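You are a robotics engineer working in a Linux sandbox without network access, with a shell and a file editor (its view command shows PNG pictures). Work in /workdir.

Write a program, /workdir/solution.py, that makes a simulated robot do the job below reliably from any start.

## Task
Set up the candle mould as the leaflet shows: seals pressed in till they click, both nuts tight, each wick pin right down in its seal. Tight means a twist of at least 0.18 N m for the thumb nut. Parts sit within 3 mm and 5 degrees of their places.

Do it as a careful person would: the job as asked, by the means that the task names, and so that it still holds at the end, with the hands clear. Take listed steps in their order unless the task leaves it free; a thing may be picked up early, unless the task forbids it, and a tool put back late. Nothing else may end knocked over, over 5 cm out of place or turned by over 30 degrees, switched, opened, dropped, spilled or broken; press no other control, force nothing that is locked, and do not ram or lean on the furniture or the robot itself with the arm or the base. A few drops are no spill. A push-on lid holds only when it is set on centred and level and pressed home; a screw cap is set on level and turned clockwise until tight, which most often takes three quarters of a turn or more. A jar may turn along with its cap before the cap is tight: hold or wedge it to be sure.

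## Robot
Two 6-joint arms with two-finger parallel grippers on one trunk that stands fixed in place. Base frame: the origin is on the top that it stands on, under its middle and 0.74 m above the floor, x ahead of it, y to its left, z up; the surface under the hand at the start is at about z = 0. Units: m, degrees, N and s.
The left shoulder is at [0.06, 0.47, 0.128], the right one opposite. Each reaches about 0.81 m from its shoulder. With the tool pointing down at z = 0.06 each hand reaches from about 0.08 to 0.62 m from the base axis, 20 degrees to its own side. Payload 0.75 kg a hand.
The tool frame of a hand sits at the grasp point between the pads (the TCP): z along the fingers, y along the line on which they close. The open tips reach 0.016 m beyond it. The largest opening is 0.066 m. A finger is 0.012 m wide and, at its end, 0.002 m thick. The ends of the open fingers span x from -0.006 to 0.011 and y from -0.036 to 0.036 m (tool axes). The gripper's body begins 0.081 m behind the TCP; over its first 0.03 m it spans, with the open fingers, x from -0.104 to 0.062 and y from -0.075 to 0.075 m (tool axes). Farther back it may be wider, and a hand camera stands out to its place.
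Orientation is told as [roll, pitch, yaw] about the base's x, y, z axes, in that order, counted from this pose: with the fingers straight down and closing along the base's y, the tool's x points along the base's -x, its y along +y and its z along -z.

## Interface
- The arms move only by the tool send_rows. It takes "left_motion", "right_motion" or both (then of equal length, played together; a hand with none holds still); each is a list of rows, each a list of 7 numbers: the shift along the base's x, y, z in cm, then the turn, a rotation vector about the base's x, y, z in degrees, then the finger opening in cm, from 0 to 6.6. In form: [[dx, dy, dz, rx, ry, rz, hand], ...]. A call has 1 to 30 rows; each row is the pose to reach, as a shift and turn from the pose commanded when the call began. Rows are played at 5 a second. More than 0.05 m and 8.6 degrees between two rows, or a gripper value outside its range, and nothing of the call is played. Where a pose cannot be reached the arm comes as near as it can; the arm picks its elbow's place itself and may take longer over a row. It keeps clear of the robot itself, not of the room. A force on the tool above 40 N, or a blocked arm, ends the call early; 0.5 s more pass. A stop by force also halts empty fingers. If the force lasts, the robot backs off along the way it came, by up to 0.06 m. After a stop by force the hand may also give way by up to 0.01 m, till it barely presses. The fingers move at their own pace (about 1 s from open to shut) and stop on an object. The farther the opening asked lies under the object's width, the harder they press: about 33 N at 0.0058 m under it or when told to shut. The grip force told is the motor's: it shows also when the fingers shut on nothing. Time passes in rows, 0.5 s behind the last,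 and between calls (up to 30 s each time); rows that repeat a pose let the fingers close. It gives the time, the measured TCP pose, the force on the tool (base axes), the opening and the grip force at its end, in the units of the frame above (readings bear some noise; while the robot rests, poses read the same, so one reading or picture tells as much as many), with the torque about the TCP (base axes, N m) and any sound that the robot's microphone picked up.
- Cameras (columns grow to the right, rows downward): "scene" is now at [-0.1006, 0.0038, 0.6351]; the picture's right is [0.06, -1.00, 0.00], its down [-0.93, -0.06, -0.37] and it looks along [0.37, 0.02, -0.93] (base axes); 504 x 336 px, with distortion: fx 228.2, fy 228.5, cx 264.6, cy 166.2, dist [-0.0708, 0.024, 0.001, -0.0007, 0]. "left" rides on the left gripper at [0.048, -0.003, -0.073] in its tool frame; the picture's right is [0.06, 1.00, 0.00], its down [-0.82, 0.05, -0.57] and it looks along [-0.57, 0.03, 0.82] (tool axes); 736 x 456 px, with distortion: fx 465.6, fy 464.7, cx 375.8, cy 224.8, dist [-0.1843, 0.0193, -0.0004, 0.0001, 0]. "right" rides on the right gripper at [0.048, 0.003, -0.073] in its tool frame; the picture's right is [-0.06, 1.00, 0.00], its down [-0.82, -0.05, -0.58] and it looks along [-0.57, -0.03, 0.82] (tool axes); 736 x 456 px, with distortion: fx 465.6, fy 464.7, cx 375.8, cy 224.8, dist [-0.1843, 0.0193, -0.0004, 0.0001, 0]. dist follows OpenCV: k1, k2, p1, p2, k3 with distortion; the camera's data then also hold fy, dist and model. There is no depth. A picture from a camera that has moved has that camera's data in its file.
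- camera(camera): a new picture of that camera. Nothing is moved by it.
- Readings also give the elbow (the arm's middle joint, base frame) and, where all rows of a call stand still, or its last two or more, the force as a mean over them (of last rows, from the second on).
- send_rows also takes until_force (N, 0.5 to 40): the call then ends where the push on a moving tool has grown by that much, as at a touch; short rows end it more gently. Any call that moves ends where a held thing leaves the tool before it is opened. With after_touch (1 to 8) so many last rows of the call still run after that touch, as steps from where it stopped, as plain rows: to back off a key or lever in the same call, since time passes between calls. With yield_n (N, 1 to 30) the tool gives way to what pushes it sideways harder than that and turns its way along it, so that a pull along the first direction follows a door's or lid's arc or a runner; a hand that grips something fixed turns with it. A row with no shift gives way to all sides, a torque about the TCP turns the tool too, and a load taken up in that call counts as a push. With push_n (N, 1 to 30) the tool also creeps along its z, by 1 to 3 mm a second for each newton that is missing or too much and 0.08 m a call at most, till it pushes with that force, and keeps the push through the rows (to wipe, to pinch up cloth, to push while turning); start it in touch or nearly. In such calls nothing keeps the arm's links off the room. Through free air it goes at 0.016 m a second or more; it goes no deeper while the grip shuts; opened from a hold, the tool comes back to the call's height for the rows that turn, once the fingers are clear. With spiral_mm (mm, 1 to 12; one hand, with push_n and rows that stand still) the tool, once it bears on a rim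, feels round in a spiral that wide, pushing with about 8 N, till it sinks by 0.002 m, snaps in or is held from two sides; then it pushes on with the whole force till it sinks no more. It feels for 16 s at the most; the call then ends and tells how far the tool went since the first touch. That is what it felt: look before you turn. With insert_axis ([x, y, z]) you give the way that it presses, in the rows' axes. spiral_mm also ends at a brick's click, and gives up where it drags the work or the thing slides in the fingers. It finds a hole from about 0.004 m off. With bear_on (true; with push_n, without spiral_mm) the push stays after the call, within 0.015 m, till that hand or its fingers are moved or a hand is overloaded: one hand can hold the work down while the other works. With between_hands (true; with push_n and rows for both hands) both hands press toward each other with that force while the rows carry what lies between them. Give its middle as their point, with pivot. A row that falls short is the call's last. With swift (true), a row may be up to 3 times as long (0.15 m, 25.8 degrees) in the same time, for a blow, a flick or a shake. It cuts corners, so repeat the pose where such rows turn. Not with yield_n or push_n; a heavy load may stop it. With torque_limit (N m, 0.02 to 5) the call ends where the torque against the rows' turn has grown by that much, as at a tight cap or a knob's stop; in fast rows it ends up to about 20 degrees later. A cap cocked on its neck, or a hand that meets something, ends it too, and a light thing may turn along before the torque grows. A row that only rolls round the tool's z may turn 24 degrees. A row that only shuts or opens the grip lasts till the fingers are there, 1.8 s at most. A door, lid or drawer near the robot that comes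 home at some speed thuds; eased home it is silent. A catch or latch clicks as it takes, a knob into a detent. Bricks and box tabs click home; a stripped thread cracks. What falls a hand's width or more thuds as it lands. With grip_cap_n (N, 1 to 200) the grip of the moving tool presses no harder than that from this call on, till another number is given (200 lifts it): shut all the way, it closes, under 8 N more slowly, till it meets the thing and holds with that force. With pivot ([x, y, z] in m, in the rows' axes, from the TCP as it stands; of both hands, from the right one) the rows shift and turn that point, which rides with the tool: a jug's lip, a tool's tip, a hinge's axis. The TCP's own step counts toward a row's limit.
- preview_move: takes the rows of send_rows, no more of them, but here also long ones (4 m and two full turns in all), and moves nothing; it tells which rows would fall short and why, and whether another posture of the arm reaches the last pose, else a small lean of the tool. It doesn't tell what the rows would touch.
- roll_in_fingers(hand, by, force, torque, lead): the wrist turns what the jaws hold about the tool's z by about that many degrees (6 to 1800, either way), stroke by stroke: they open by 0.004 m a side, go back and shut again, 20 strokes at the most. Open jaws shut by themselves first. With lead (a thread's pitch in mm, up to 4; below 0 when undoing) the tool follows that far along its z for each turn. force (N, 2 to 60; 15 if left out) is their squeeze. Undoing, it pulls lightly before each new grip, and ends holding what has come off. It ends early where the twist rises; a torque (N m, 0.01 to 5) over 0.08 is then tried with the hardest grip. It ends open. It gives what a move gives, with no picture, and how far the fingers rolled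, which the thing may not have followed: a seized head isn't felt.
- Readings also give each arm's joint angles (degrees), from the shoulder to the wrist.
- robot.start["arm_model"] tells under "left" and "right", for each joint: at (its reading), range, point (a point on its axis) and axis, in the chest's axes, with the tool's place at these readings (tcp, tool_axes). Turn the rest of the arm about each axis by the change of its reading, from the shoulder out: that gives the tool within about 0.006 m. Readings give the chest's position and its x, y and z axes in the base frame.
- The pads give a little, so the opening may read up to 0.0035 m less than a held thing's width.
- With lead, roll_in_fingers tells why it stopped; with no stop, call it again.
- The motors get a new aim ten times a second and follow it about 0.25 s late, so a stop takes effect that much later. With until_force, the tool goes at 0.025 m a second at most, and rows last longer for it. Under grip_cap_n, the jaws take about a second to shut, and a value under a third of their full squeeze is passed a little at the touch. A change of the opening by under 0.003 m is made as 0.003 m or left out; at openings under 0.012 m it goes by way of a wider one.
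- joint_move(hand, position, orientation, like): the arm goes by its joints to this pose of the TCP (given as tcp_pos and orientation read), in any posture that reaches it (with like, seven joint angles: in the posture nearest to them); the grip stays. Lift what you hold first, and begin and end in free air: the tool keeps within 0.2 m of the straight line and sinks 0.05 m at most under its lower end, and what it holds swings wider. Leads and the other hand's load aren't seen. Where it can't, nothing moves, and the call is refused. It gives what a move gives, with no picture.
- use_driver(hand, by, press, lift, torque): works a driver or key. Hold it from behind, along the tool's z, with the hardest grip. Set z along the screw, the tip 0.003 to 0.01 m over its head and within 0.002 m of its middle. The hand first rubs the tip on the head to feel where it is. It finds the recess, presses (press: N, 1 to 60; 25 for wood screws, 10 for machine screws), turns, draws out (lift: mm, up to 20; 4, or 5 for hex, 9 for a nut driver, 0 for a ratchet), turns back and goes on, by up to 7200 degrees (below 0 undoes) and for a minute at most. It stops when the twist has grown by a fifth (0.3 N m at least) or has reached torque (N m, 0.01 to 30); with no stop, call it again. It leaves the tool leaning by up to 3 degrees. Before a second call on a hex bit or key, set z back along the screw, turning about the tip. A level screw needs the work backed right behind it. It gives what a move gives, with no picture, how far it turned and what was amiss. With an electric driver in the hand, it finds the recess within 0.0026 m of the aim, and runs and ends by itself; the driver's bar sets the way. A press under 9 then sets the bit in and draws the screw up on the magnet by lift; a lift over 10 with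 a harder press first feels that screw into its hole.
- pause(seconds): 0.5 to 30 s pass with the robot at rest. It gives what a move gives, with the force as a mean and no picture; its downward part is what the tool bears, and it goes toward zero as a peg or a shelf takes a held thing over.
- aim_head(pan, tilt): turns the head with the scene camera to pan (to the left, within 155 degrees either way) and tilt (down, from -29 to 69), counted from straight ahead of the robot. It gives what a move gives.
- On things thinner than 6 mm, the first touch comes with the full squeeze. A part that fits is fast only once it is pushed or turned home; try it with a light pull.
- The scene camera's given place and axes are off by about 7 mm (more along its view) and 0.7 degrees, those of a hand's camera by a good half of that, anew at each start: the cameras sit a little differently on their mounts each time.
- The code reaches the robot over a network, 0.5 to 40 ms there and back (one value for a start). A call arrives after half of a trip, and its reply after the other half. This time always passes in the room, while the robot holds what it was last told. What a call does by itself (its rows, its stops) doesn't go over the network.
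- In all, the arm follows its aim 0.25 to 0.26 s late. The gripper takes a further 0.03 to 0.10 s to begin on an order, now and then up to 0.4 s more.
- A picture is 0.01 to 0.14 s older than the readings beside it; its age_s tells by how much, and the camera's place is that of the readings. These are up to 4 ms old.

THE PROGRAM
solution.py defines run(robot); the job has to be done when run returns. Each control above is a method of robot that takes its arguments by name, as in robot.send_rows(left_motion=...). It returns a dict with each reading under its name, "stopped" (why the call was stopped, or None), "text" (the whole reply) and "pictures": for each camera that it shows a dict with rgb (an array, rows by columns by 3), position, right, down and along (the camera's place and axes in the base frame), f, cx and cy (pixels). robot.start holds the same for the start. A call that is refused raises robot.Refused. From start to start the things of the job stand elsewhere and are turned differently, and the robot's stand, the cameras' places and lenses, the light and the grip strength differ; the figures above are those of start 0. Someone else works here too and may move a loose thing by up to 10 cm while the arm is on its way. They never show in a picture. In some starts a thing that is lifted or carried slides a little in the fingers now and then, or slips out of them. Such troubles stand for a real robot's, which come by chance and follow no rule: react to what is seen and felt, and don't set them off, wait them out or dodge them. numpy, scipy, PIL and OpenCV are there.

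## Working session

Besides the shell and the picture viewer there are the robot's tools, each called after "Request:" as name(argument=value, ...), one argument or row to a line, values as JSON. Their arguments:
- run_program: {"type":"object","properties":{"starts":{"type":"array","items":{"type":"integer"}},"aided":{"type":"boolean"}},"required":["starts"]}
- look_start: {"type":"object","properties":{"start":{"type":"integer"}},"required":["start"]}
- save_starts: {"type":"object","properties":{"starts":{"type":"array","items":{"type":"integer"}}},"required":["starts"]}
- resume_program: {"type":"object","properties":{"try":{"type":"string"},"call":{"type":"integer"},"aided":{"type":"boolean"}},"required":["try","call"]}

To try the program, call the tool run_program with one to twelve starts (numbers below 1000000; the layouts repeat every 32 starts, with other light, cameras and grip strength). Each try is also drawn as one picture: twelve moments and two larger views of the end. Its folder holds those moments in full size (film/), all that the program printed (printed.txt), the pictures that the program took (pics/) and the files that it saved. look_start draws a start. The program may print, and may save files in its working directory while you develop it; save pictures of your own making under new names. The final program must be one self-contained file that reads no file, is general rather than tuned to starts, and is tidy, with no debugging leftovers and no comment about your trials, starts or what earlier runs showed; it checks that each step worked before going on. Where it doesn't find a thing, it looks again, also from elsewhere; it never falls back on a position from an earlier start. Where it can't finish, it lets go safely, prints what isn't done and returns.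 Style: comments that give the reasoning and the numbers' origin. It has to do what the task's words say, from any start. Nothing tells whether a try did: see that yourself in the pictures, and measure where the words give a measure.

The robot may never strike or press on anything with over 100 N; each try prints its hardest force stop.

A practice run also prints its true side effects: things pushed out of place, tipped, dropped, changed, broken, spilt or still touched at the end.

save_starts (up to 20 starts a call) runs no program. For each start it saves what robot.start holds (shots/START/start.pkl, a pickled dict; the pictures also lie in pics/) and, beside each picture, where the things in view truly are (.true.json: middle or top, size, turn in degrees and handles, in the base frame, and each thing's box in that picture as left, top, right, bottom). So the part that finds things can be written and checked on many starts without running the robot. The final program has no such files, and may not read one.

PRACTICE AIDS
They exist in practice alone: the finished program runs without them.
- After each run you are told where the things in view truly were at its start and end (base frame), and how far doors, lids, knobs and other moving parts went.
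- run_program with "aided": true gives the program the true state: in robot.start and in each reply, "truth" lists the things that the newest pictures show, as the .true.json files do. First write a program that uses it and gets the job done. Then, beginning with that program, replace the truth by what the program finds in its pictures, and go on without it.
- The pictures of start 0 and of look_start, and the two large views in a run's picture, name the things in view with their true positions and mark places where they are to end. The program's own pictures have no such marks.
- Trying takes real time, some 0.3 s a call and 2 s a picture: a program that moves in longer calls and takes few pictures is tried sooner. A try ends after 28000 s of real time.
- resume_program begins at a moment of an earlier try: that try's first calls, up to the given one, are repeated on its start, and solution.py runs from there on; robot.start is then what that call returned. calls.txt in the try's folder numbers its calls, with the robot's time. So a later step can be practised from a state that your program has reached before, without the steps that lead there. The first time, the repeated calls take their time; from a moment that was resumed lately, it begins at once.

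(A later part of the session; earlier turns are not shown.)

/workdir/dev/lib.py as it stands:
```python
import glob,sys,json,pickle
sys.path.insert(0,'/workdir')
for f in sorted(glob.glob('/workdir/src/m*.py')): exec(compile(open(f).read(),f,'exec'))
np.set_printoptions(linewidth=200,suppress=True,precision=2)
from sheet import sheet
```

```bash
cd /workdir/dev; python3 an.py 021_start3 0 380 | cut -c1-200
```

```text
43 102s calibration l0.4/0.82 l0.4/0.86 l0.2/0.85 l0.5/0.88 l0.5/0.85 r0.5/0.83 r0.9/0.86 r0.5/0.86 r0.4/0.89 r0.4/0.83 [[0.1, 0.3, -0.4, 0.2, 0.0, -4.2], [0.4, -0.1, -0.5, -2.3, -0.1, 1.2]]
45 109s find missing ['medium seal', 'medium tube', 'large tube', 'pan', 'pin', 'pin', 'pin'] hints [[0.28, 0.39, 0.01], [0.44, 0.19, 0.07], [0.44, 0.24, 0.07], [0.44, 0.28, 0.07], [0.48, 0.14, 0.07],
47 130s find missing ['large tube', 'pan', 'pin'] hints [[0.44, 0.19, 0.07], [0.48, 0.14, 0.07], [0.44, 0.13, 0.07], [0.04, -0.09, 0.07], [0.47, 0.08, 0.07], [0.11, -0.23, 0.07], [0.09, -0.25, 0.07], 
49 141s find missing ['pan'] hints []
53 161s find missing ['pan'] hints []
58 179s find missing ['pan'] hints []
62 196s find missing [] hints []
== 66 196s plan small seal cost 0.7 True left 30 [0.31 0.03 0.01]
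69 213s measure small seal flip 0 sup 0.89 n 70 moved (-0.7 1.7 0.6|0.0 -0.0 0.0) err [-1.5  0.1  0.1] tilt 0.0/0
74 220s settle 3 (-0.1 -0.6 0.4|-0.0 -0.0 -0.2)
75 221s grip small seal short 4.7 F 34
78 229s grasp sup 0.69 n 55 (0.3 0.8 -1.0|-0.1 0.5 0.0) err [-1.4 -2.1  0.3] tilt 0.6/0
78 229s grasp sup 0.72 n 54 (-0.0 0.9 -0.6|0.1 2.4 -0.1) err [-1.3 -2.   0.1] tilt 2.5/0
78 229s local sup 0.61 n 44 (-0.4 -0.5 1.2|0.0 0.0 -0.3)
84 235s settle 5 (0.3 0.3 0.1|-0.1 0.1 -0.0)
85 238s stage 0 (-1.1 -0.9 -1.0|-0.1 0.0 -0.4) [-1.4, 2.5, 22.3] snap
91 250s mould (-0.6 -0.7 0.5|0.0 0.0 -0.0) sup 0.75 n 200
91 250s seated small seal sup 0.92 n 46 (-0.1 -0.2 -1.8|-0.0 -0.0 -0.0)
== 99 250s plan medium seal cost 0.2 True left 10 [ 0.31 -0.02  0.01]
102 258s measure medium seal flip 0 sup 0.98 n 73 moved (0.1 0.0 0.7|-0.0 -0.0 0.0) err [-0.3 -0.2  0.2] tilt 0.0/0
109 267s settle 5 (-0.1 -0.2 0.2|-0.1 -0.1 0.0)
110 268s grip medium seal short 5.7 F 33
114 279s grasp sup 0.79 n 61 (0.9 0.9 -1.5|-0.3 -0.1 0.1) err [-1.2  0.9  0.1] tilt 0.3/1
114 279s grasp sup 0.77 n 60 (1.4 0.9 -1.8|-0.4 -1.3 0.2) err [-1.3  1.2  0.3] tilt 1.3/1
114 279s local sup 0.77 n 72 (0.1 0.2 0.7|0.0 -0.0 -0.1)
123 288s settle 8 (0.6 -1.4 -0.7|-0.1 -0.1 -0.2)
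124 291s stage 0 (-0.7 0.7 -0.5|0.1 0.2 0.3) [0.7, -0.7, 23.1] snap
130 302s mould (-0.4 -0.2 0.5|0.1 -0.0 0.0) sup 0.65 n 195
130 302s seated medium seal sup 0.95 n 50 (-0.2 0.0 -1.3|-0.0 -0.0 -0.0)
== 134 302s plan large seal cost 0.5 True left 30 [ 0.31 -0.08  0.01]
137 312s measure large seal flip 0 sup 0.01 n 86 moved (8.0 -0.0 1.8|-0.0 -0.0 0.0) err [-58.    0.2   1.3] tilt 0.0/0
141 319s find missing [] hints []
141 319s trouble the large seal was not where it had been seen
== 143 319s plan large seal cost 0.4 True left 20 [ 0.31 -0.08  0.01]
145 324s measure large seal flip 0 sup 0.95 n 72 moved (-0.2 0.8 -0.2|-0.0 -0.0 0.0) err [-0.6  0.7 -0.7] tilt 0.0/0
149 329s settle 2 (0.2 0.6 0.0|-0.0 -0.2 0.1)
150 330s grip large seal short 5.8 F 30
153 338s grasp sup 0.86 n 69 (0.4 -0.5 -1.3|0.3 -0.4 -0.1) err [-0.2  1.3 -0.4] tilt 0.5/0
153 338s grasp sup 0.90 n 67 (0.7 -0.4 -1.3|0.6 -1.4 -0.2) err [-0.2  1.4 -0.5] tilt 1.4/0
153 338s local sup 0.83 n 38 (0.7 0.7 0.2|0.0 -0.0 -0.3)
162 347s settle 8 (1.0 -1.7 2.7|-0.3 -0.0 -0.1)
163 350s stage 0 (-0.5 0.5 -0.6|-0.2 -0.1 -0.2) [6.5, -14.0, 22.9] snap
169 362s mould (0.2 -0.3 -0.7|0.1 -0.0 0.4) sup 0.65 n 177
169 362s seated large seal sup 0.96 n 53 (-0.2 0.2 -0.6|-0.0 -0.0 0.0)
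== 175 362s plan small tube cost 0.2 True right 20 [0.31 0.03 0.03]
177 367s measure small tube flip 0 sup 0.71 n 75 moved (-2.2 1.1 -2.2|0.0 -0.0 -0.0) err [-0.4  1.  -2.7] tilt 0.0/0
185 376s settle 6 (0.0 0.4 0.5|0.3 -0.2 0.1)
186 377s grip small tube short 1.4 F 33
189 382s grasp sup 0.79 n 78 (-0.0 -1.4 -0.5|-0.0 -0.2 0.0) err [-0.5  0.5 -2. ] tilt 0.2/0
189 382s grasp sup 0.75 n 78 (-0.1 -1.3 -0.4|0.2 -0.4 -0.1) err [-0.4  0.6 -2.1] tilt 0.2/0
189 382s local sup 0.83 n 25 (1.0 -0.1 0.1|-0.0 -0.0 0.1)
190 382s gone 0.54 w 0.05 (5.6 -0.6 -0.0|0.0 0.0 -2.9)
194 386s settle 3 (-0.2 0.2 -0.9|-0.1 -0.0 0.0)
195 388s stage 4 (0.1 -0.5 0.3|-0.1 -0.0 0.1) [1.2, 1.3, 4.4] 
196 390s stage 0 (0.3 -0.9 -2.2|-0.3 0.1 0.0) [-0.4, -2.0, 10.2] 
201 397s mould (0.3 -0.4 -0.4|0.1 0.0 0.1) sup 0.66 n 216
201 397s seated small tube sup 0.88 n 35 (-0.5 -0.5 -0.7|0.1 -0.1 0.0)
== 205 397s plan medium tube cost 0.1 True left 10 [ 0.31 -0.02  0.03]
208 405s measure medium tube flip 0 sup 0.78 n 91 moved (1.3 0.8 -1.2|0.0 -0.0 -0.0) err [ 0.5  0.3 -1.7] tilt 0.0/0
211 410s settle 1 (0.2 0.4 -0.1|0.0 -0.1 0.1)
212 411s grip medium tube short 1.1 F 33
216 420s grasp sup 0.75 n 87 (0.7 -0.0 -0.3|-0.1 -0.2 0.0) err [ 0.1  0.6 -2.4] tilt 0.2/0
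216 420s grasp sup 0.75 n 84 (0.7 0.0 -0.3|-0.1 -0.1 0.0) err [ 0.1  0.6 -2.4] tilt 0.1/0
216 420s local sup 0.86 n 35 (0.7 -0.0 -0.2|0.0 -0.0 -0.2)
225 429s settle 8 (0.5 -1.7 1.4|-0.1 -0.0 -0.1)
226 430s stage 4 (0.7 -1.0 3.0|-0.2 -0.1 -0.0) [1.0, 0.9, 5.6] 
227 432s stage 0 (-0.2 0.1 -2.4|0.4 0.1 -0.2) [4.4, -6.1, 14.1] 
233 444s mould (0.4 -0.4 -1.5|0.1 0.0 0.4) sup 0.63 n 184
233 444s seated medium tube sup 0.93 n 43 (-1.2 0.3 0.9|0.0 -0.2 -0.0)
== 235 444s plan large tube cost 0.4 True left 20 [ 0.31 -0.08  0.03]
238 451s measure large tube flip 0 sup 0.77 n 107 moved (0.7 0.6 -1.5|0.0 -0.0 -0.0) err [-0.2 -0.2 -2. ] tilt 0.0/0
240 455s settle 0 (-0.1 -0.6 -0.8|-0.2 -0.4 -0.4)
241 456s grip large tube short 1.6 F 33
245 465s grasp sup 0.72 n 99 (0.5 1.1 -0.4|-0.1 0.3 0.1) err [-0.6  0.2 -2.7] tilt 0.3/0
245 465s grasp sup 0.73 n 97 (0.5 1.1 -0.3|-0.2 0.3 0.1) err [-0.6  0.2 -2.8] tilt 0.3/0
245 465s local sup 0.51 n 18 (0.3 -1.8 0.2|0.0 -0.0 -0.2)
246 465s gone 0.52 w 0.05 (0.1 -0.0 -0.0|0.0 0.0 -0.6)
255 474s settle 8 (2.3 -2.0 3.1|-0.4 -0.3 0.1)
256 475s stage 4 (0.5 0.1 -0.6|0.2 0.1 -0.1) [-1.1, 1.0, 3.9] 
257 478s stage 0 (0.3 0.3 -3.1|0.3 0.1 0.1) [-1.9, 5.5, 8.5] 
263 490s mould (0.2 -0.1 -1.1|0.1 -0.0 0.0) sup 0.59 n 168
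263 490s seated large tube sup 0.91 n 51 (-1.5 0.6 0.9|-0.1 -0.3 0.0)
== 265 490s plan pan cost 2.2 True right 20 [ 0.31 -0.03  0.1 ]
267 494s measure pan flip 0 sup 0.83 n 186 moved (1.3 0.8 -1.4|-0.0 -0.0 -0.4) err [-1.6  1.3 -1.4] tilt 0.0/0
267 494s measure pan flip 3 sup 0.50 n 187 moved (3.1 -2.8 -1.2|0.0 -0.0 179.5) err [ 0.1 -2.3 -1.2] tilt 0.0/0
273 502s settle 4 (0.1 -0.6 -0.9|-0.2 0.1 -0.0)
274 504s grip pan short 0.2 F 33
277 510s grasp sup 0.86 n 158 (-0.9 -0.3 0.3|0.3 -0.0 -0.5) err [-0.8 -0.  -2. ] tilt 0.4/1
277 510s grasp sup 0.86 n 160 (-0.9 -0.3 0.3|0.3 -0.0 -0.5) err [-0.8 -0.  -2. ] tilt 0.4/1
277 510s local sup 0.00 n 0 (0.0 0.0 0.0|-0.0 -0.0 -0.0)
278 510s gone 0.56 w 0.07 (0.2 0.1 -0.0|0.0 0.0 -0.5)
286 518s settle 7 (0.1 0.2 -0.2|0.0 0.0 -0.1)
287 519s stage 43 (-0.3 -0.4 -0.1|0.1 0.1 -0.5) [1.6, 1.8, 3.6] 
288 522s stage 21 (-0.1 -0.2 -2.5|-0.1 -0.1 -0.5) [3.2, 4.1, 2.9] 
289 525s stage 0 (0.5 0.0 -1.3|0.0 0.0 -0.2) [-1.3, -1.6, 6.2] 
294 533s mould (-0.3 0.9 0.5|0.0 -0.0 -0.5) sup 0.48 n 71
294 533s seated pan sup 0.92 n 76 (-1.1 -0.1 -0.8|-0.1 -0.2 0.0)
== 296 533s plan bridge cost 0.9 True right 0 [ 0.31 -0.03  0.12]
298 538s measure bridge flip 0 sup 0.94 n 98 moved (-1.7 -0.7 -2.1|-0.0 -0.0 -0.0) err [-2.  -0.2 -2.1] tilt 0.0/0
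298 538s measure bridge flip 3 sup 0.75 n 97 moved (-1.4 -2.0 -1.2|0.0 -0.0 180.0) err [-1.7 -1.5 -1.2] tilt 0.0/0
304 545s settle 4 (0.4 0.2 0.2|0.0 0.2 -0.0)
305 546s grip bridge short 0.6 F 33
308 553s grasp sup 0.96 n 74 (0.2 0.3 -0.7|0.3 0.1 -0.0) err [-0.5  0.7 -1.9] tilt 0.8/1
308 553s grasp sup 0.96 n 74 (0.2 0.3 -0.8|0.4 0.1 -0.0) err [-0.5  0.7 -1.8] tilt 0.9/1
308 553s local sup 0.99 n 19 (-0.2 -1.3 -0.8|-0.0 0.0 0.1)
309 553s gone 0.56 w 0.03 (-0.8 -0.1 -0.0|-0.0 0.0 -0.1)
318 562s settle 8 (0.6 -0.6 -1.1|-0.1 0.1 -0.2)
319 564s stage 21 (-0.0 0.1 -1.4|-0.1 0.1 -0.1) [11.9, 20.9, 3.1] 
320 567s stage 0 (-0.3 -0.2 -1.8|-0.2 0.1 -0.1) [-7.3, -12.9, 6.2] 
325 574s mould (0.0 -1.3 -0.3|0.1 0.0 0.1) sup 0.64 n 145
325 574s seated bridge sup 0.52 n 77 (0.5 -0.3 -1.3|-0.1 0.0 -0.1)
== 331 574s plan nut cost 1.3 True right 0 [ 0.31 -0.13  0.15]
333 583s measure nut flip 0 sup 0.86 n 75 moved (-1.5 -2.2 -0.4|-0.0 -0.0 0.0) err [-1.8 -1.4 -0.5] tilt 0.0/0
335 587s settle 0 (-0.3 0.1 -0.3|0.1 0.0 -0.1)
336 588s grip nut short 1.2 F 33
339 593s grasp sup 0.73 n 55 (0.3 -0.0 -0.2|-0.1 0.4 -0.0) err [-2.1 -0.7 -0.6] tilt 0.4/0
339 593s grasp sup 0.74 n 55 (0.5 0.0 -0.5|0.2 1.9 -0.0) err [-2.2 -0.8 -0.3] tilt 1.8/0
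339 593s local sup 0.74 n 65 (-0.2 2.0 -0.4|-0.0 -0.0 -0.2)
348 602s settle 8 (-0.1 -0.0 0.6|0.2 -0.1 -0.0)
349 604s stage 0 (0.8 1.1 2.9|0.2 -0.1 0.1) [1.4, 1.4, 14.1] 
353 609s settle 1 (0.0 0.2 -1.0|-0.1 0.2 -0.1)
360 625s mould (0.5 0.8 -1.0|0.1 0.1 -0.2) sup 0.67 n 226
360 625s seated nut sup 0.27 n 75 (-0.2 0.2 -15.8|0.0 0.0 0.0)
363 632s mould (-0.4 0.1 -1.4|0.1 0.1 0.1) sup 0.54 n 219
363 632s seated nut sup 0.28 n 43 (-0.4 -0.0 -14.5|0.0 -0.0 0.0)
367 638s find missing ['nut'] hints [[0.49, -0.04, 0.01]]
369 642s find missing ['nut'] hints []
371 647s find missing ['nut'] hints []
376 661s find missing ['nut'] hints []
380 673s find missing ['nut'] hints []
```

```bash
cd /workdir; ls; wc -l src/*.py; cat src/m1_math.py src/m2_shapes.py
```

```text
build.py
dev
mont.py
pics
runs
sheet.py
shots
solution.py
src
src_old1
src_old2
start0
v
  173 src/m1_math.py
  286 src/m2_shapes.py
  232 src/m3_arm.py
   85 src/m4_plan.py
  303 src/m5_see.py
  110 src/m6_eyes.py
  118 src/m7_search.py
  285 src/m8_bench.py
  416 src/m9_job.py
 2008 total
import copy
import heapq
import itertools

import cv2
import numpy as np
from scipy.linalg import block_diag
from scipy.spatial import ConvexHull
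from scipy.spatial.transform import Rotation

MM = 1e-3
DEG = np.pi / 180
UP = np.array([0, 0, 1.0])
NOTE = lambda *a: None  # DEV


class Trouble(Exception):
    """A step did not work; the caller may try it again."""


# ---------------------------------------------------------------------------
# Poses: 4 x 4 matrices, metres and radians
# ---------------------------------------------------------------------------

def pose(R=np.eye(3), p=(0, 0, 0)):
    M = np.eye(4)
    M[:3, :3], M[:3, 3] = R, p
    return M


def inverse(M):
    return pose(M[:3, :3].T, -M[:3, :3].T @ M[:3, 3])


def turn(w):
    return cv2.Rodrigues(np.asarray(w, float))[0]


def turn_of(R):
    return Rotation.from_matrix(R).as_rotvec()


def twist(x):
    return pose(turn(x[3:6]), x[:3])


def untwist(M):
    return np.r_[M[:3, 3], turn_of(M[:3, :3])]


def about_x(a):
    c, s = np.cos(a), np.sin(a)
    return np.array([[1, 0, 0], [0, c, -s], [0, s, c]])


def about_y(a):
    c, s = np.cos(a), np.sin(a)
    return np.array([[c, 0, s], [0, 1, 0], [-s, 0, c]])


def about_z(a):
    c, s = np.cos(a), np.sin(a)
    return np.array([[c, -s, 0], [s, c, 0], [0, 0, 1]])


def apply(M, P):
    return np.asarray(P) @ M[:3, :3].T + M[:3, 3]


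def shifted(M, d):
    return pose(M[:3, :3], M[:3, 3] + d)


def raised(M, h):
    return shifted(M, (0, 0, h))


def nudged(M, x):
    """M shifted by x[:3] and turned by x[3:] about its own origin, both in the outer axes."""
    return pose(turn(x[3:6]) @ M[:3, :3], M[:3, 3] + x[:3])


def gap(M, goal):
    """The nudge that takes M to goal."""
    return np.r_[goal[:3, 3] - M[:3, 3], turn_of(goal[:3, :3] @ M[:3, :3].T)]


def upright(x, y, yaw=0.0, z=0.0):
    return pose(about_z(yaw), (x, y, z))


def yaw_of(M):
    return np.arctan2(M[1, 0], M[0, 0])


def tilt_of(M):
    return np.arccos(np.clip(M[2, 2], -1, 1))


def norm(v):
    return float(np.linalg.norm(v))


def wrap(a):
    return (a + np.pi) % (2 * np.pi) - np.pi


# ---------------------------------------------------------------------------
# Arm geometry, read off robot.start["arm_model"]
# ---------------------------------------------------------------------------

FINGERS_DOWN = np.diag([-1.0, 1.0, -1.0])
SHOULDER = {"left": np.array([0.06, 0.47, 0.128]), "right": np.array([0.06, -0.47, 0.128])}
UPPER_ARM = np.array([0.05955, 0, 0.3])
FOREARM, HAND = 0.3, 0.1997
# The joints turn about z, y, y, z, y, z. These are the left arm's ranges as planned with; the
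# right arm's mirror them. preview_move refuses the waist beyond 77 degrees inward and 64
# outward. The elbow is kept from straightening and the wrist bent one way, off their
# singular poses.
JOINT_RANGE = np.array([(-75.5, 62), (-62, 66), (33, 157), (-125, 125), (16, 120), (-167, 167)]) * DEG


def skeleton(shoulder, q):
    """Points on the six joint axes, the axes, and the tool pose, given the shoulder's pose."""
    R, p, points, axes = shoulder[:3, :3], shoulder[:3, 3], [], []
    for j, link in enumerate([None, None, UPPER_ARM, None, (0, 0, FOREARM), None]):
        if link is not None:
            p = p + R @ link
        roll = j in (0, 3, 5)
        points.append(p)
        axes.append(R[:, 2 if roll else 1])
        R = R @ (about_z if roll else about_y)(q[j])
    return np.array(points), np.array(axes), pose(R, p + HAND * R[:, 2])


def forward(shoulder, q):
    return skeleton(shoulder, q)[2]


def jacobian(shoulder, q, at=None):
    points, axes, tool = skeleton(shoulder, q)
    at = tool[:3, 3] if at is None else at
    return np.hstack([np.cross(axes, at - points), axes]).T


def joints_for(shoulder, M):
    """The elbow-up, wrist-bent joint angles for a tool pose; None beyond the arm's length."""
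    M = inverse(shoulder) @ M
    d = M[:3, 3] - HAND * M[:3, 2]
    upper, crook = norm(UPPER_ARM), np.arctan2(UPPER_ARM[0], UPPER_ARM[2])
    c = (d @ d - upper ** 2 - FOREARM ** 2) / (2 * upper * FOREARM)
    if abs(c) > 1:
        return None
    bend = np.arccos(c)
    waist = np.arctan2(d[1], d[0])
    lift = (np.arctan2(np.hypot(d[0], d[1]), d[2]) - crook
            - np.arctan2(FOREARM * np.sin(bend), upper + FOREARM * c))
    elbow = bend + crook
    W = (about_z(waist) @ about_y(lift + elbow)).T @ M[:3, :3]
    return np.array([waist, lift, elbow, np.arctan2(W[1, 2], W[0, 2]),
                     np.arccos(np.clip(W[2, 2], -1, 1)), np.arctan2(W[2, 1], -W[2, 0])])


def leeway(hand, q):
    """How far each joint is from the nearer end of its range."""
    q = q if hand == "left" else q * (-1, 1, 1, -1, 1, -1)
    return np.minimum(q - JOINT_RANGE[:, 0], JOINT_RANGE[:, 1] - q)


def leaning(azimuth, lean):
    """Tool axes with the fingers closing level. The camera looks toward azimuth; a positive
    lean swings the fingers that way (camera below), a negative one back (camera on top)."""
    return about_z(azimuth) @ about_y(-lean) @ FINGERS_DOWN
# ---------------------------------------------------------------------------
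# The kit. Sizes were measured in close-up pictures. A part's frame has its origin
# in the middle of its underside, z up, and x from the small mould to the large one.
# ---------------------------------------------------------------------------

SIZES = ("small", "medium", "large")
SOCKET_X = np.array([-56.1, -7.05, 50]) * MM
TUBE_R = np.array([16, 20, 24]) * MM
POST_X, POST_R, POST_TOP = 98 * MM, 4 * MM, 152 * MM
BASE_TOP = 16 * MM
FLANGE = 15 * MM
# Height of each part's underside in the finished mould.
SEAT_Z = {"seal": 15 * MM, "tube": 31 * MM, "pan": 101 * MM, "bridge": 123 * MM,
          "nut": 139 * MM, "pin": 26 * MM}


class Cylinder:
    def __init__(self, r, z0, z1, x=0.0):
        self.r, self.z0, self.z1, self.x = r, z0, z1, x

    def ring(self, r, z, n):
        a = np.arange(n) * 2 * np.pi / n
        return np.c_[self.x + r * np.cos(a), r * np.sin(a), np.full(n, z)]

    def corners(self):
        return np.vstack([self.ring(self.r, z, 12) for z in (self.z0, self.z1)])

    def loop(self):
        """Points round the side, seen from above, and their outward normals."""
        P = self.ring(self.r, 0, int(self.r / (0.5 * MM)) + 8)
        return P, (P - (self.x, 0, 0)) / self.r

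    def balls(self, step):
        """Rows of x, y, z, radius that cover the surface; a rod is a string of beads."""
        if self.r < 5 * MM:
            z = np.arange(self.z1 - self.r / 2, self.z0, -4 * MM)
            return np.c_[np.full(len(z), self.x), 0 * z, z, np.full(len(z), self.r)]
        rings = [(self.r, z) for z in np.arange(self.z1, self.z0, -step)]
        rings += [(r, self.z1) for r in np.arange(self.r - step, 0, -step)]
        P = np.vstack([self.ring(r, z, int(2 * np.pi * r / step) + 3) for r, z in rings])
        return np.c_[P, np.zeros(len(P))]

    def contains(self, P, grow):
        return ((np.hypot(P[:, 0] - self.x, P[:, 1]) < self.r + grow)
                & (P[:, 2] > self.z0 - grow) & (P[:, 2] < self.z1 + grow))

    def hides(self, P, eye, grow):
        """Which sight lines from the points P to the eye pass through the solid."""
        d, o = eye - P + 1e-12, P[:, :2] - (self.x, 0)
        a, b = (d[:, :2] ** 2).sum(1), (o * d[:, :2]).sum(1)
        disc = b * b - a * ((o * o).sum(1) - (self.r + grow) ** 2)
        root = np.sqrt(np.maximum(disc, 0))
        ta, tb = (self.z0 - grow - P[:, 2]) / d[:, 2], (self.z1 + grow - P[:, 2]) / d[:, 2]
        enter = np.maximum(np.maximum((-b - root) / a, np.minimum(ta, tb)), 0)
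        leave = np.minimum(np.minimum((-b + root) / a, np.maximum(ta, tb)), 1)
        return (disc > 0) & (leave > enter)


class Box:
    def __init__(self, x, y, z, corner=1.5):
        """Ranges in millimetres, and how far the upright edges are rounded."""
        self.lo, self.hi = np.array([x, y, z], float).T * MM
        self.z0, self.z1, self.corner = self.lo[2], self.hi[2], corner * MM

    def loop(self):
        P, out = [], []
        for along, across in ((0, 1), (1, 0)):
            a, b = self.lo[along] + self.corner, self.hi[along] - self.corner
            t = np.linspace(a, b, min(int((b - a) / (3 * MM)) + 3, 36))
            for level, sign in ((self.lo[across], -1), (self.hi[across], 1)):
                P.append(np.outer(t, np.eye(3)[along]) + level * np.eye(3)[across])
                out.append(np.tile(sign * np.eye(3)[across], (len(t), 1)))
        return np.vstack(P), np.vstack(out)

    def corners(self):
        return np.array(list(itertools.product(*zip(self.lo, self.hi))))

    def balls(self, step):
        axes = [np.linspace(a, b, int((b - a) / step) + 2) for a, b in zip(self.lo, self.hi)]
        P = np.array(list(itertools.product(*axes)))
        P = P[((P[:, :2] == self.lo[:2]).any(1) | (P == self.hi).any(1))]
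        return np.c_[P, np.zeros(len(P))]

    def contains(self, P, grow):
        return ((P > self.lo - grow) & (P < self.hi + grow)).all(1)

    def hides(self, P, eye, grow):
        d = eye - P + 1e-12
        ta, tb = (self.lo - grow - P) / d, (self.hi + grow - P) / d
        return np.minimum(np.maximum(ta, tb).min(1), 1) > np.maximum(np.minimum(ta, tb).max(1), 0)


def solids_of(kind, r):
    if kind == "seal":
        return [Cylinder(r + 1 * MM, 0, FLANGE), Cylinder(r - 2.3 * MM, FLANGE, 27 * MM)]
    if kind == "tube":
        return [Cylinder(r, 0, 75 * MM)]
    if kind == "base":
        return [Box((-115.4, 115.4), (-40.2, 40.2), (0, BASE_TOP / MM), 8)] + [
            Cylinder(POST_R, BASE_TOP, POST_TOP, s * POST_X) for s in (-1, 1)]
    return {"pan": [Box((-111, 111), (-29, 29), (0, 22))],
            "bridge": [Box((-110.8, 110.8), (-9, 9), (0, 16))],
            "nut": [Cylinder(14 * MM, 0, 16 * MM)],
            "pin": [Cylinder(1.5 * MM, 0, 113 * MM), Cylinder(7 * MM, 113 * MM, 133 * MM)],
            "block": [Box((-68, 68), (-15, 15), (0, 38))],
            # The leaflet with its prop; its frame leans with it, in the middle of its lower edge.
            "leaflet": [Box((-212, 212), (0, 165), (0, 308))]}[kind]


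def hidden(P, eye, parts, grow=1.5 * MM):
    """Which of the points P the parts hide from the eye."""
    gone = np.zeros(len(P), bool)
    for part in parts:
        back = inverse(part.pose)
        for solid in part.solids:
            gone[~gone] = solid.hides(apply(back, P[~gone]), apply(back, eye), grow)
    return gone


def planes_of(points):
    return np.unique(np.round(ConvexHull(points).equations, 6), axis=0)


class Part:
    def __init__(self, kind, size=None, at=None):
        self.kind, self.size, self.pose = kind, size, at
        self.r = TUBE_R[size] if kind in ("seal", "tube") else None
        self.name = f"{SIZES[size]} {kind}" if self.r else kind
        self.round = kind in ("seal", "tube", "nut", "pin")
        self.solids = solids_of(kind, self.r)
        self.balls = np.vstack([s.balls((18 if kind == "leaflet" else 7) * MM) for s in self.solids])
        self.corners = np.vstack([s.corners() for s in self.solids])
        self.height = self.corners[:, 2].max()
        self.placed = self.held = False
        self.squash = 1.0

    def middle(self):
        return apply(self.pose, (0, 0, self.height / 2))


# ---------------------------------------------------------------------------
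# Clearance
# ---------------------------------------------------------------------------

# The gripper as convex pieces in the tool frame, drawn round it in pictures that the other
# hand took. A finger is given for the +y side, with y counted from its pad.
def finger_piece(*levels):
    return MM * np.array([(x, y, z) for xs, ys, z in levels for x in xs for y in ys], float)


FINGER_TIP = finger_piece(((-4, 9), (0, 3), 16), ((-6, 10), (6,), 9), ((-15, 16), (0, 13), -8))
FINGER = finger_piece(((-15, 16), (0, 13), -8), ((-29, 29), (3,), -41), ((-20, 20), (26,), -37),
                      ((-29, 29), (4, 26), -68))
GRIPPER_BODY = [Box((-28, 22), (-75, 75), (-96, -68)).corners(),       # rail
                Box((-40, 22), (-25, 25), (-190, -96)).corners(),      # motors
                Box((22, 62), (-11, 11), (-92, -70)).corners(),        # hand camera
                Box((-104, -40), (-23, 23), (-137, -90)).corners()]    # bracket opposite
OPEN = 66 * MM
AMPLE = 40 * MM
# On its way the arm strays from the planned path by up to a centimetre.
MARGIN = 18 * MM


class Body:
    """What rides on the wrist: the gripper at some opening and perhaps a held part."""
    cache = {}

    def __init__(self, opening, held=None, grasp=None):
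        key = round(opening / MM)
        if key not in self.cache:
            pieces = [(piece + (0, key * MM / 2, 0)) * (1, side, 1)
                      for piece in (FINGER_TIP, FINGER) for side in (1, -1)] + GRIPPER_BODY
            self.cache[key] = pieces, [planes_of(p) for p in pieces]
        pieces, planes = self.cache[key]
        if held is not None:
            load = [apply(inverse(grasp), s.corners()) for s in held.solids]
            pieces, planes = pieces + load, planes + [planes_of(p) for p in load]
        self.corners, self.planes = np.vstack(pieces), np.vstack(planes).astype(np.float32)
        self.starts = np.cumsum([0] + [len(p) for p in planes[:-1]])
        self.lo, self.hi = self.corners.min(0) - AMPLE, self.corners.max(0) + AMPLE


class Room:
    """The table and everything on it, as a cloud of small balls."""

    def __init__(self, parts, extra=(), floor=0.0):
        """Everything below `floor` counts as solid."""
        self.floor = floor
        clouds = [np.c_[apply(p.pose, p.balls[:, :3]), p.balls[:, 3]] for p in parts]
        # The robot's own camera pole and arm bases. The controller refuses poses near them,
        # so they are drawn generously.
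        z = np.arange(0, 0.7, 0.015)
        clouds.append(np.c_[-0.02 - 0.1 * z, 0 * z, z, np.where(z < 0.03, 0.06, 0.045)])
        for shoulder in SHOULDER.values():
            foot = Cylinder(0.11, 0, 0.025).balls(0.015)
            clouds += [foot + (*shoulder[:2], 0, 0.005), [(*shoulder[:2], 0.06, 0.075)]]
        balls = np.vstack(clouds + list(extra))
        self.centres, self.radii = balls[:, :3].T.astype(np.float32), balls[:, 3].astype(np.float32)
        self.tall = balls[balls[:, 2] + balls[:, 3] > 0.07][::2]

    def clearance(self, arm, q, body):
        """Smallest gap between the arm and the room, counted up to AMPLE."""
        points, _, tool = skeleton(arm.shoulder, q)
        least = min(AMPLE, apply(tool, body.corners)[:, 2].min() - self.floor)
        back = inverse(tool).astype(np.float32)
        local = back[:3, :3] @ self.centres + back[:3, 3:]
        near = ((local + self.radii > body.lo[:, None]) & (local - self.radii < body.hi[:, None])).all(0)
        if near.any():
            d = body.planes[:, :3] @ local[:, near] + body.planes[:, 3:]
            d = np.min([piece.max(0) for piece in np.split(d, body.starts[1:])], axis=0)
            least = min(least, (d - self.radii[near]).min())
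        # The forearm, as a capsule of 4 cm from elbow to wrist.
        elbow, along = points[2], points[4] - points[2]
        rel = self.tall[:, :3] - elbow
        rel -= np.clip(rel @ along / (along @ along), 0, 1)[:, None] * along
        return float(min(least, (np.sqrt((rel * rel).sum(1)) - self.tall[:, 3]).min() - 0.04))

    def passable(self, arm, a, b, body, margin):
        """Whether the straight way in joint space keeps the margin. Each step is no longer
        than the gap just found allows."""
        sweep = np.abs(b - a) @ (0.7, 0.7, 0.55, 0.3, 0.3, 0.14) + 1e-9
        s = 0.0
        while s < 1:
            free = self.clearance(arm, a + s * (b - a), body)
            if free < margin:
                return False
            s += max(free - margin / 2, 3 * MM) / sweep
        return True

    def way_up(self, arm, q, body):
        """Joint angles a centimetre apart, from q straight up to where the arm is clear."""
        path, gaps, tool = [q], [self.clearance(arm, q, body)], arm.tool(q)
        while gaps[-1] < MARGIN and len(path) < 16:
            q = arm.reach(raised(tool, 0.01 * len(path)))
            if q is None or np.abs(q - path[-1]).max() > 0.3:
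                break
            path.append(q)
            gaps.append(self.clearance(arm, q, body))
        return path[:np.argmax(np.array(gaps) - 0.2 * MM * np.arange(len(gaps))) + 1]

    def has_space(self, part, at):
        """Whether the part would stand 3 cm from everything else, seen from above."""
        local = np.abs(apply(inverse(at), self.centres.T)[:, :2]) - np.abs(part.corners[:, :2]).max(0)
        return (local.max(1) - self.radii).min() > 0.03

    def route(self, arm, start, goal, body, margin=MARGIN):
        """Joint waypoints from start to goal: the shortest way over a small road map of poses
        above and behind both ends. Ends that are themselves tight are left and entered with
        a margin to match."""
        nodes = [start, goal]
        for q in (start, goal):
            M = arm.tool(q)
            inward = arm.shoulder[:3, 3] - M[:3, 3]
            inward = np.r_[inward[:2], 0] / norm(inward[:2])
            for up, back in itertools.product((0.03, 0.07, 0.13, 0.2), (0, 0.05, 0.12)):
                for way in (inward, np.array([-1.0, 0, 0]))[:2 if back else 1]:
                    nodes.append(arm.reach(shifted(M, way * back + (0, 0, up))))
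            # Leaning the whole arm back lifts the hand even where going straight up is out of range.
            nodes += [q - (0, back * DEG, 0, 0, 0, 0) for back in (5, 12, 22) if q[1] > (back - 55) * DEG]
            for roll in (q[5], (start[5] + goal[5]) / 2):
                nodes.append(np.r_[q[0], np.array([-20, 90, 0, 100]) * DEG, roll])
        nodes = [q for q in nodes if q is not None]
        free = [self.clearance(arm, q, body) for q in nodes]
        places = [arm.tool(q)[:3, 3] for q in nodes]
        queue, reached = [(0.0, 0.0, [0])], set()
        length = lambda i, j: norm(places[i] - places[j]) + 0.05 * np.abs(nodes[i] - nodes[j]).max()
        while queue:
            _, cost, path = heapq.heappop(queue)
            j = path[-1]
            if j in reached:
                continue
            if len(path) > 1:
                i = path[-2]
                need = min(margin, min(free[i], free[j]) - 2 * MM)
                if need < margin - 2 * MM and length(i, j) > 0.15:
                    continue
                if not self.passable(arm, nodes[i], nodes[j], body, need):
                    continue
            if j == 1:
                return [nodes[k] for k in path]
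            reached.add(j)
            for k in range(1, len(nodes)):
                if k not in reached and (k == 1 or free[k] > margin):
                    step = cost + length(j, k) + 0.02
                    heapq.heappush(queue, (step + length(k, 1), step, path + [k]))
        return None
```

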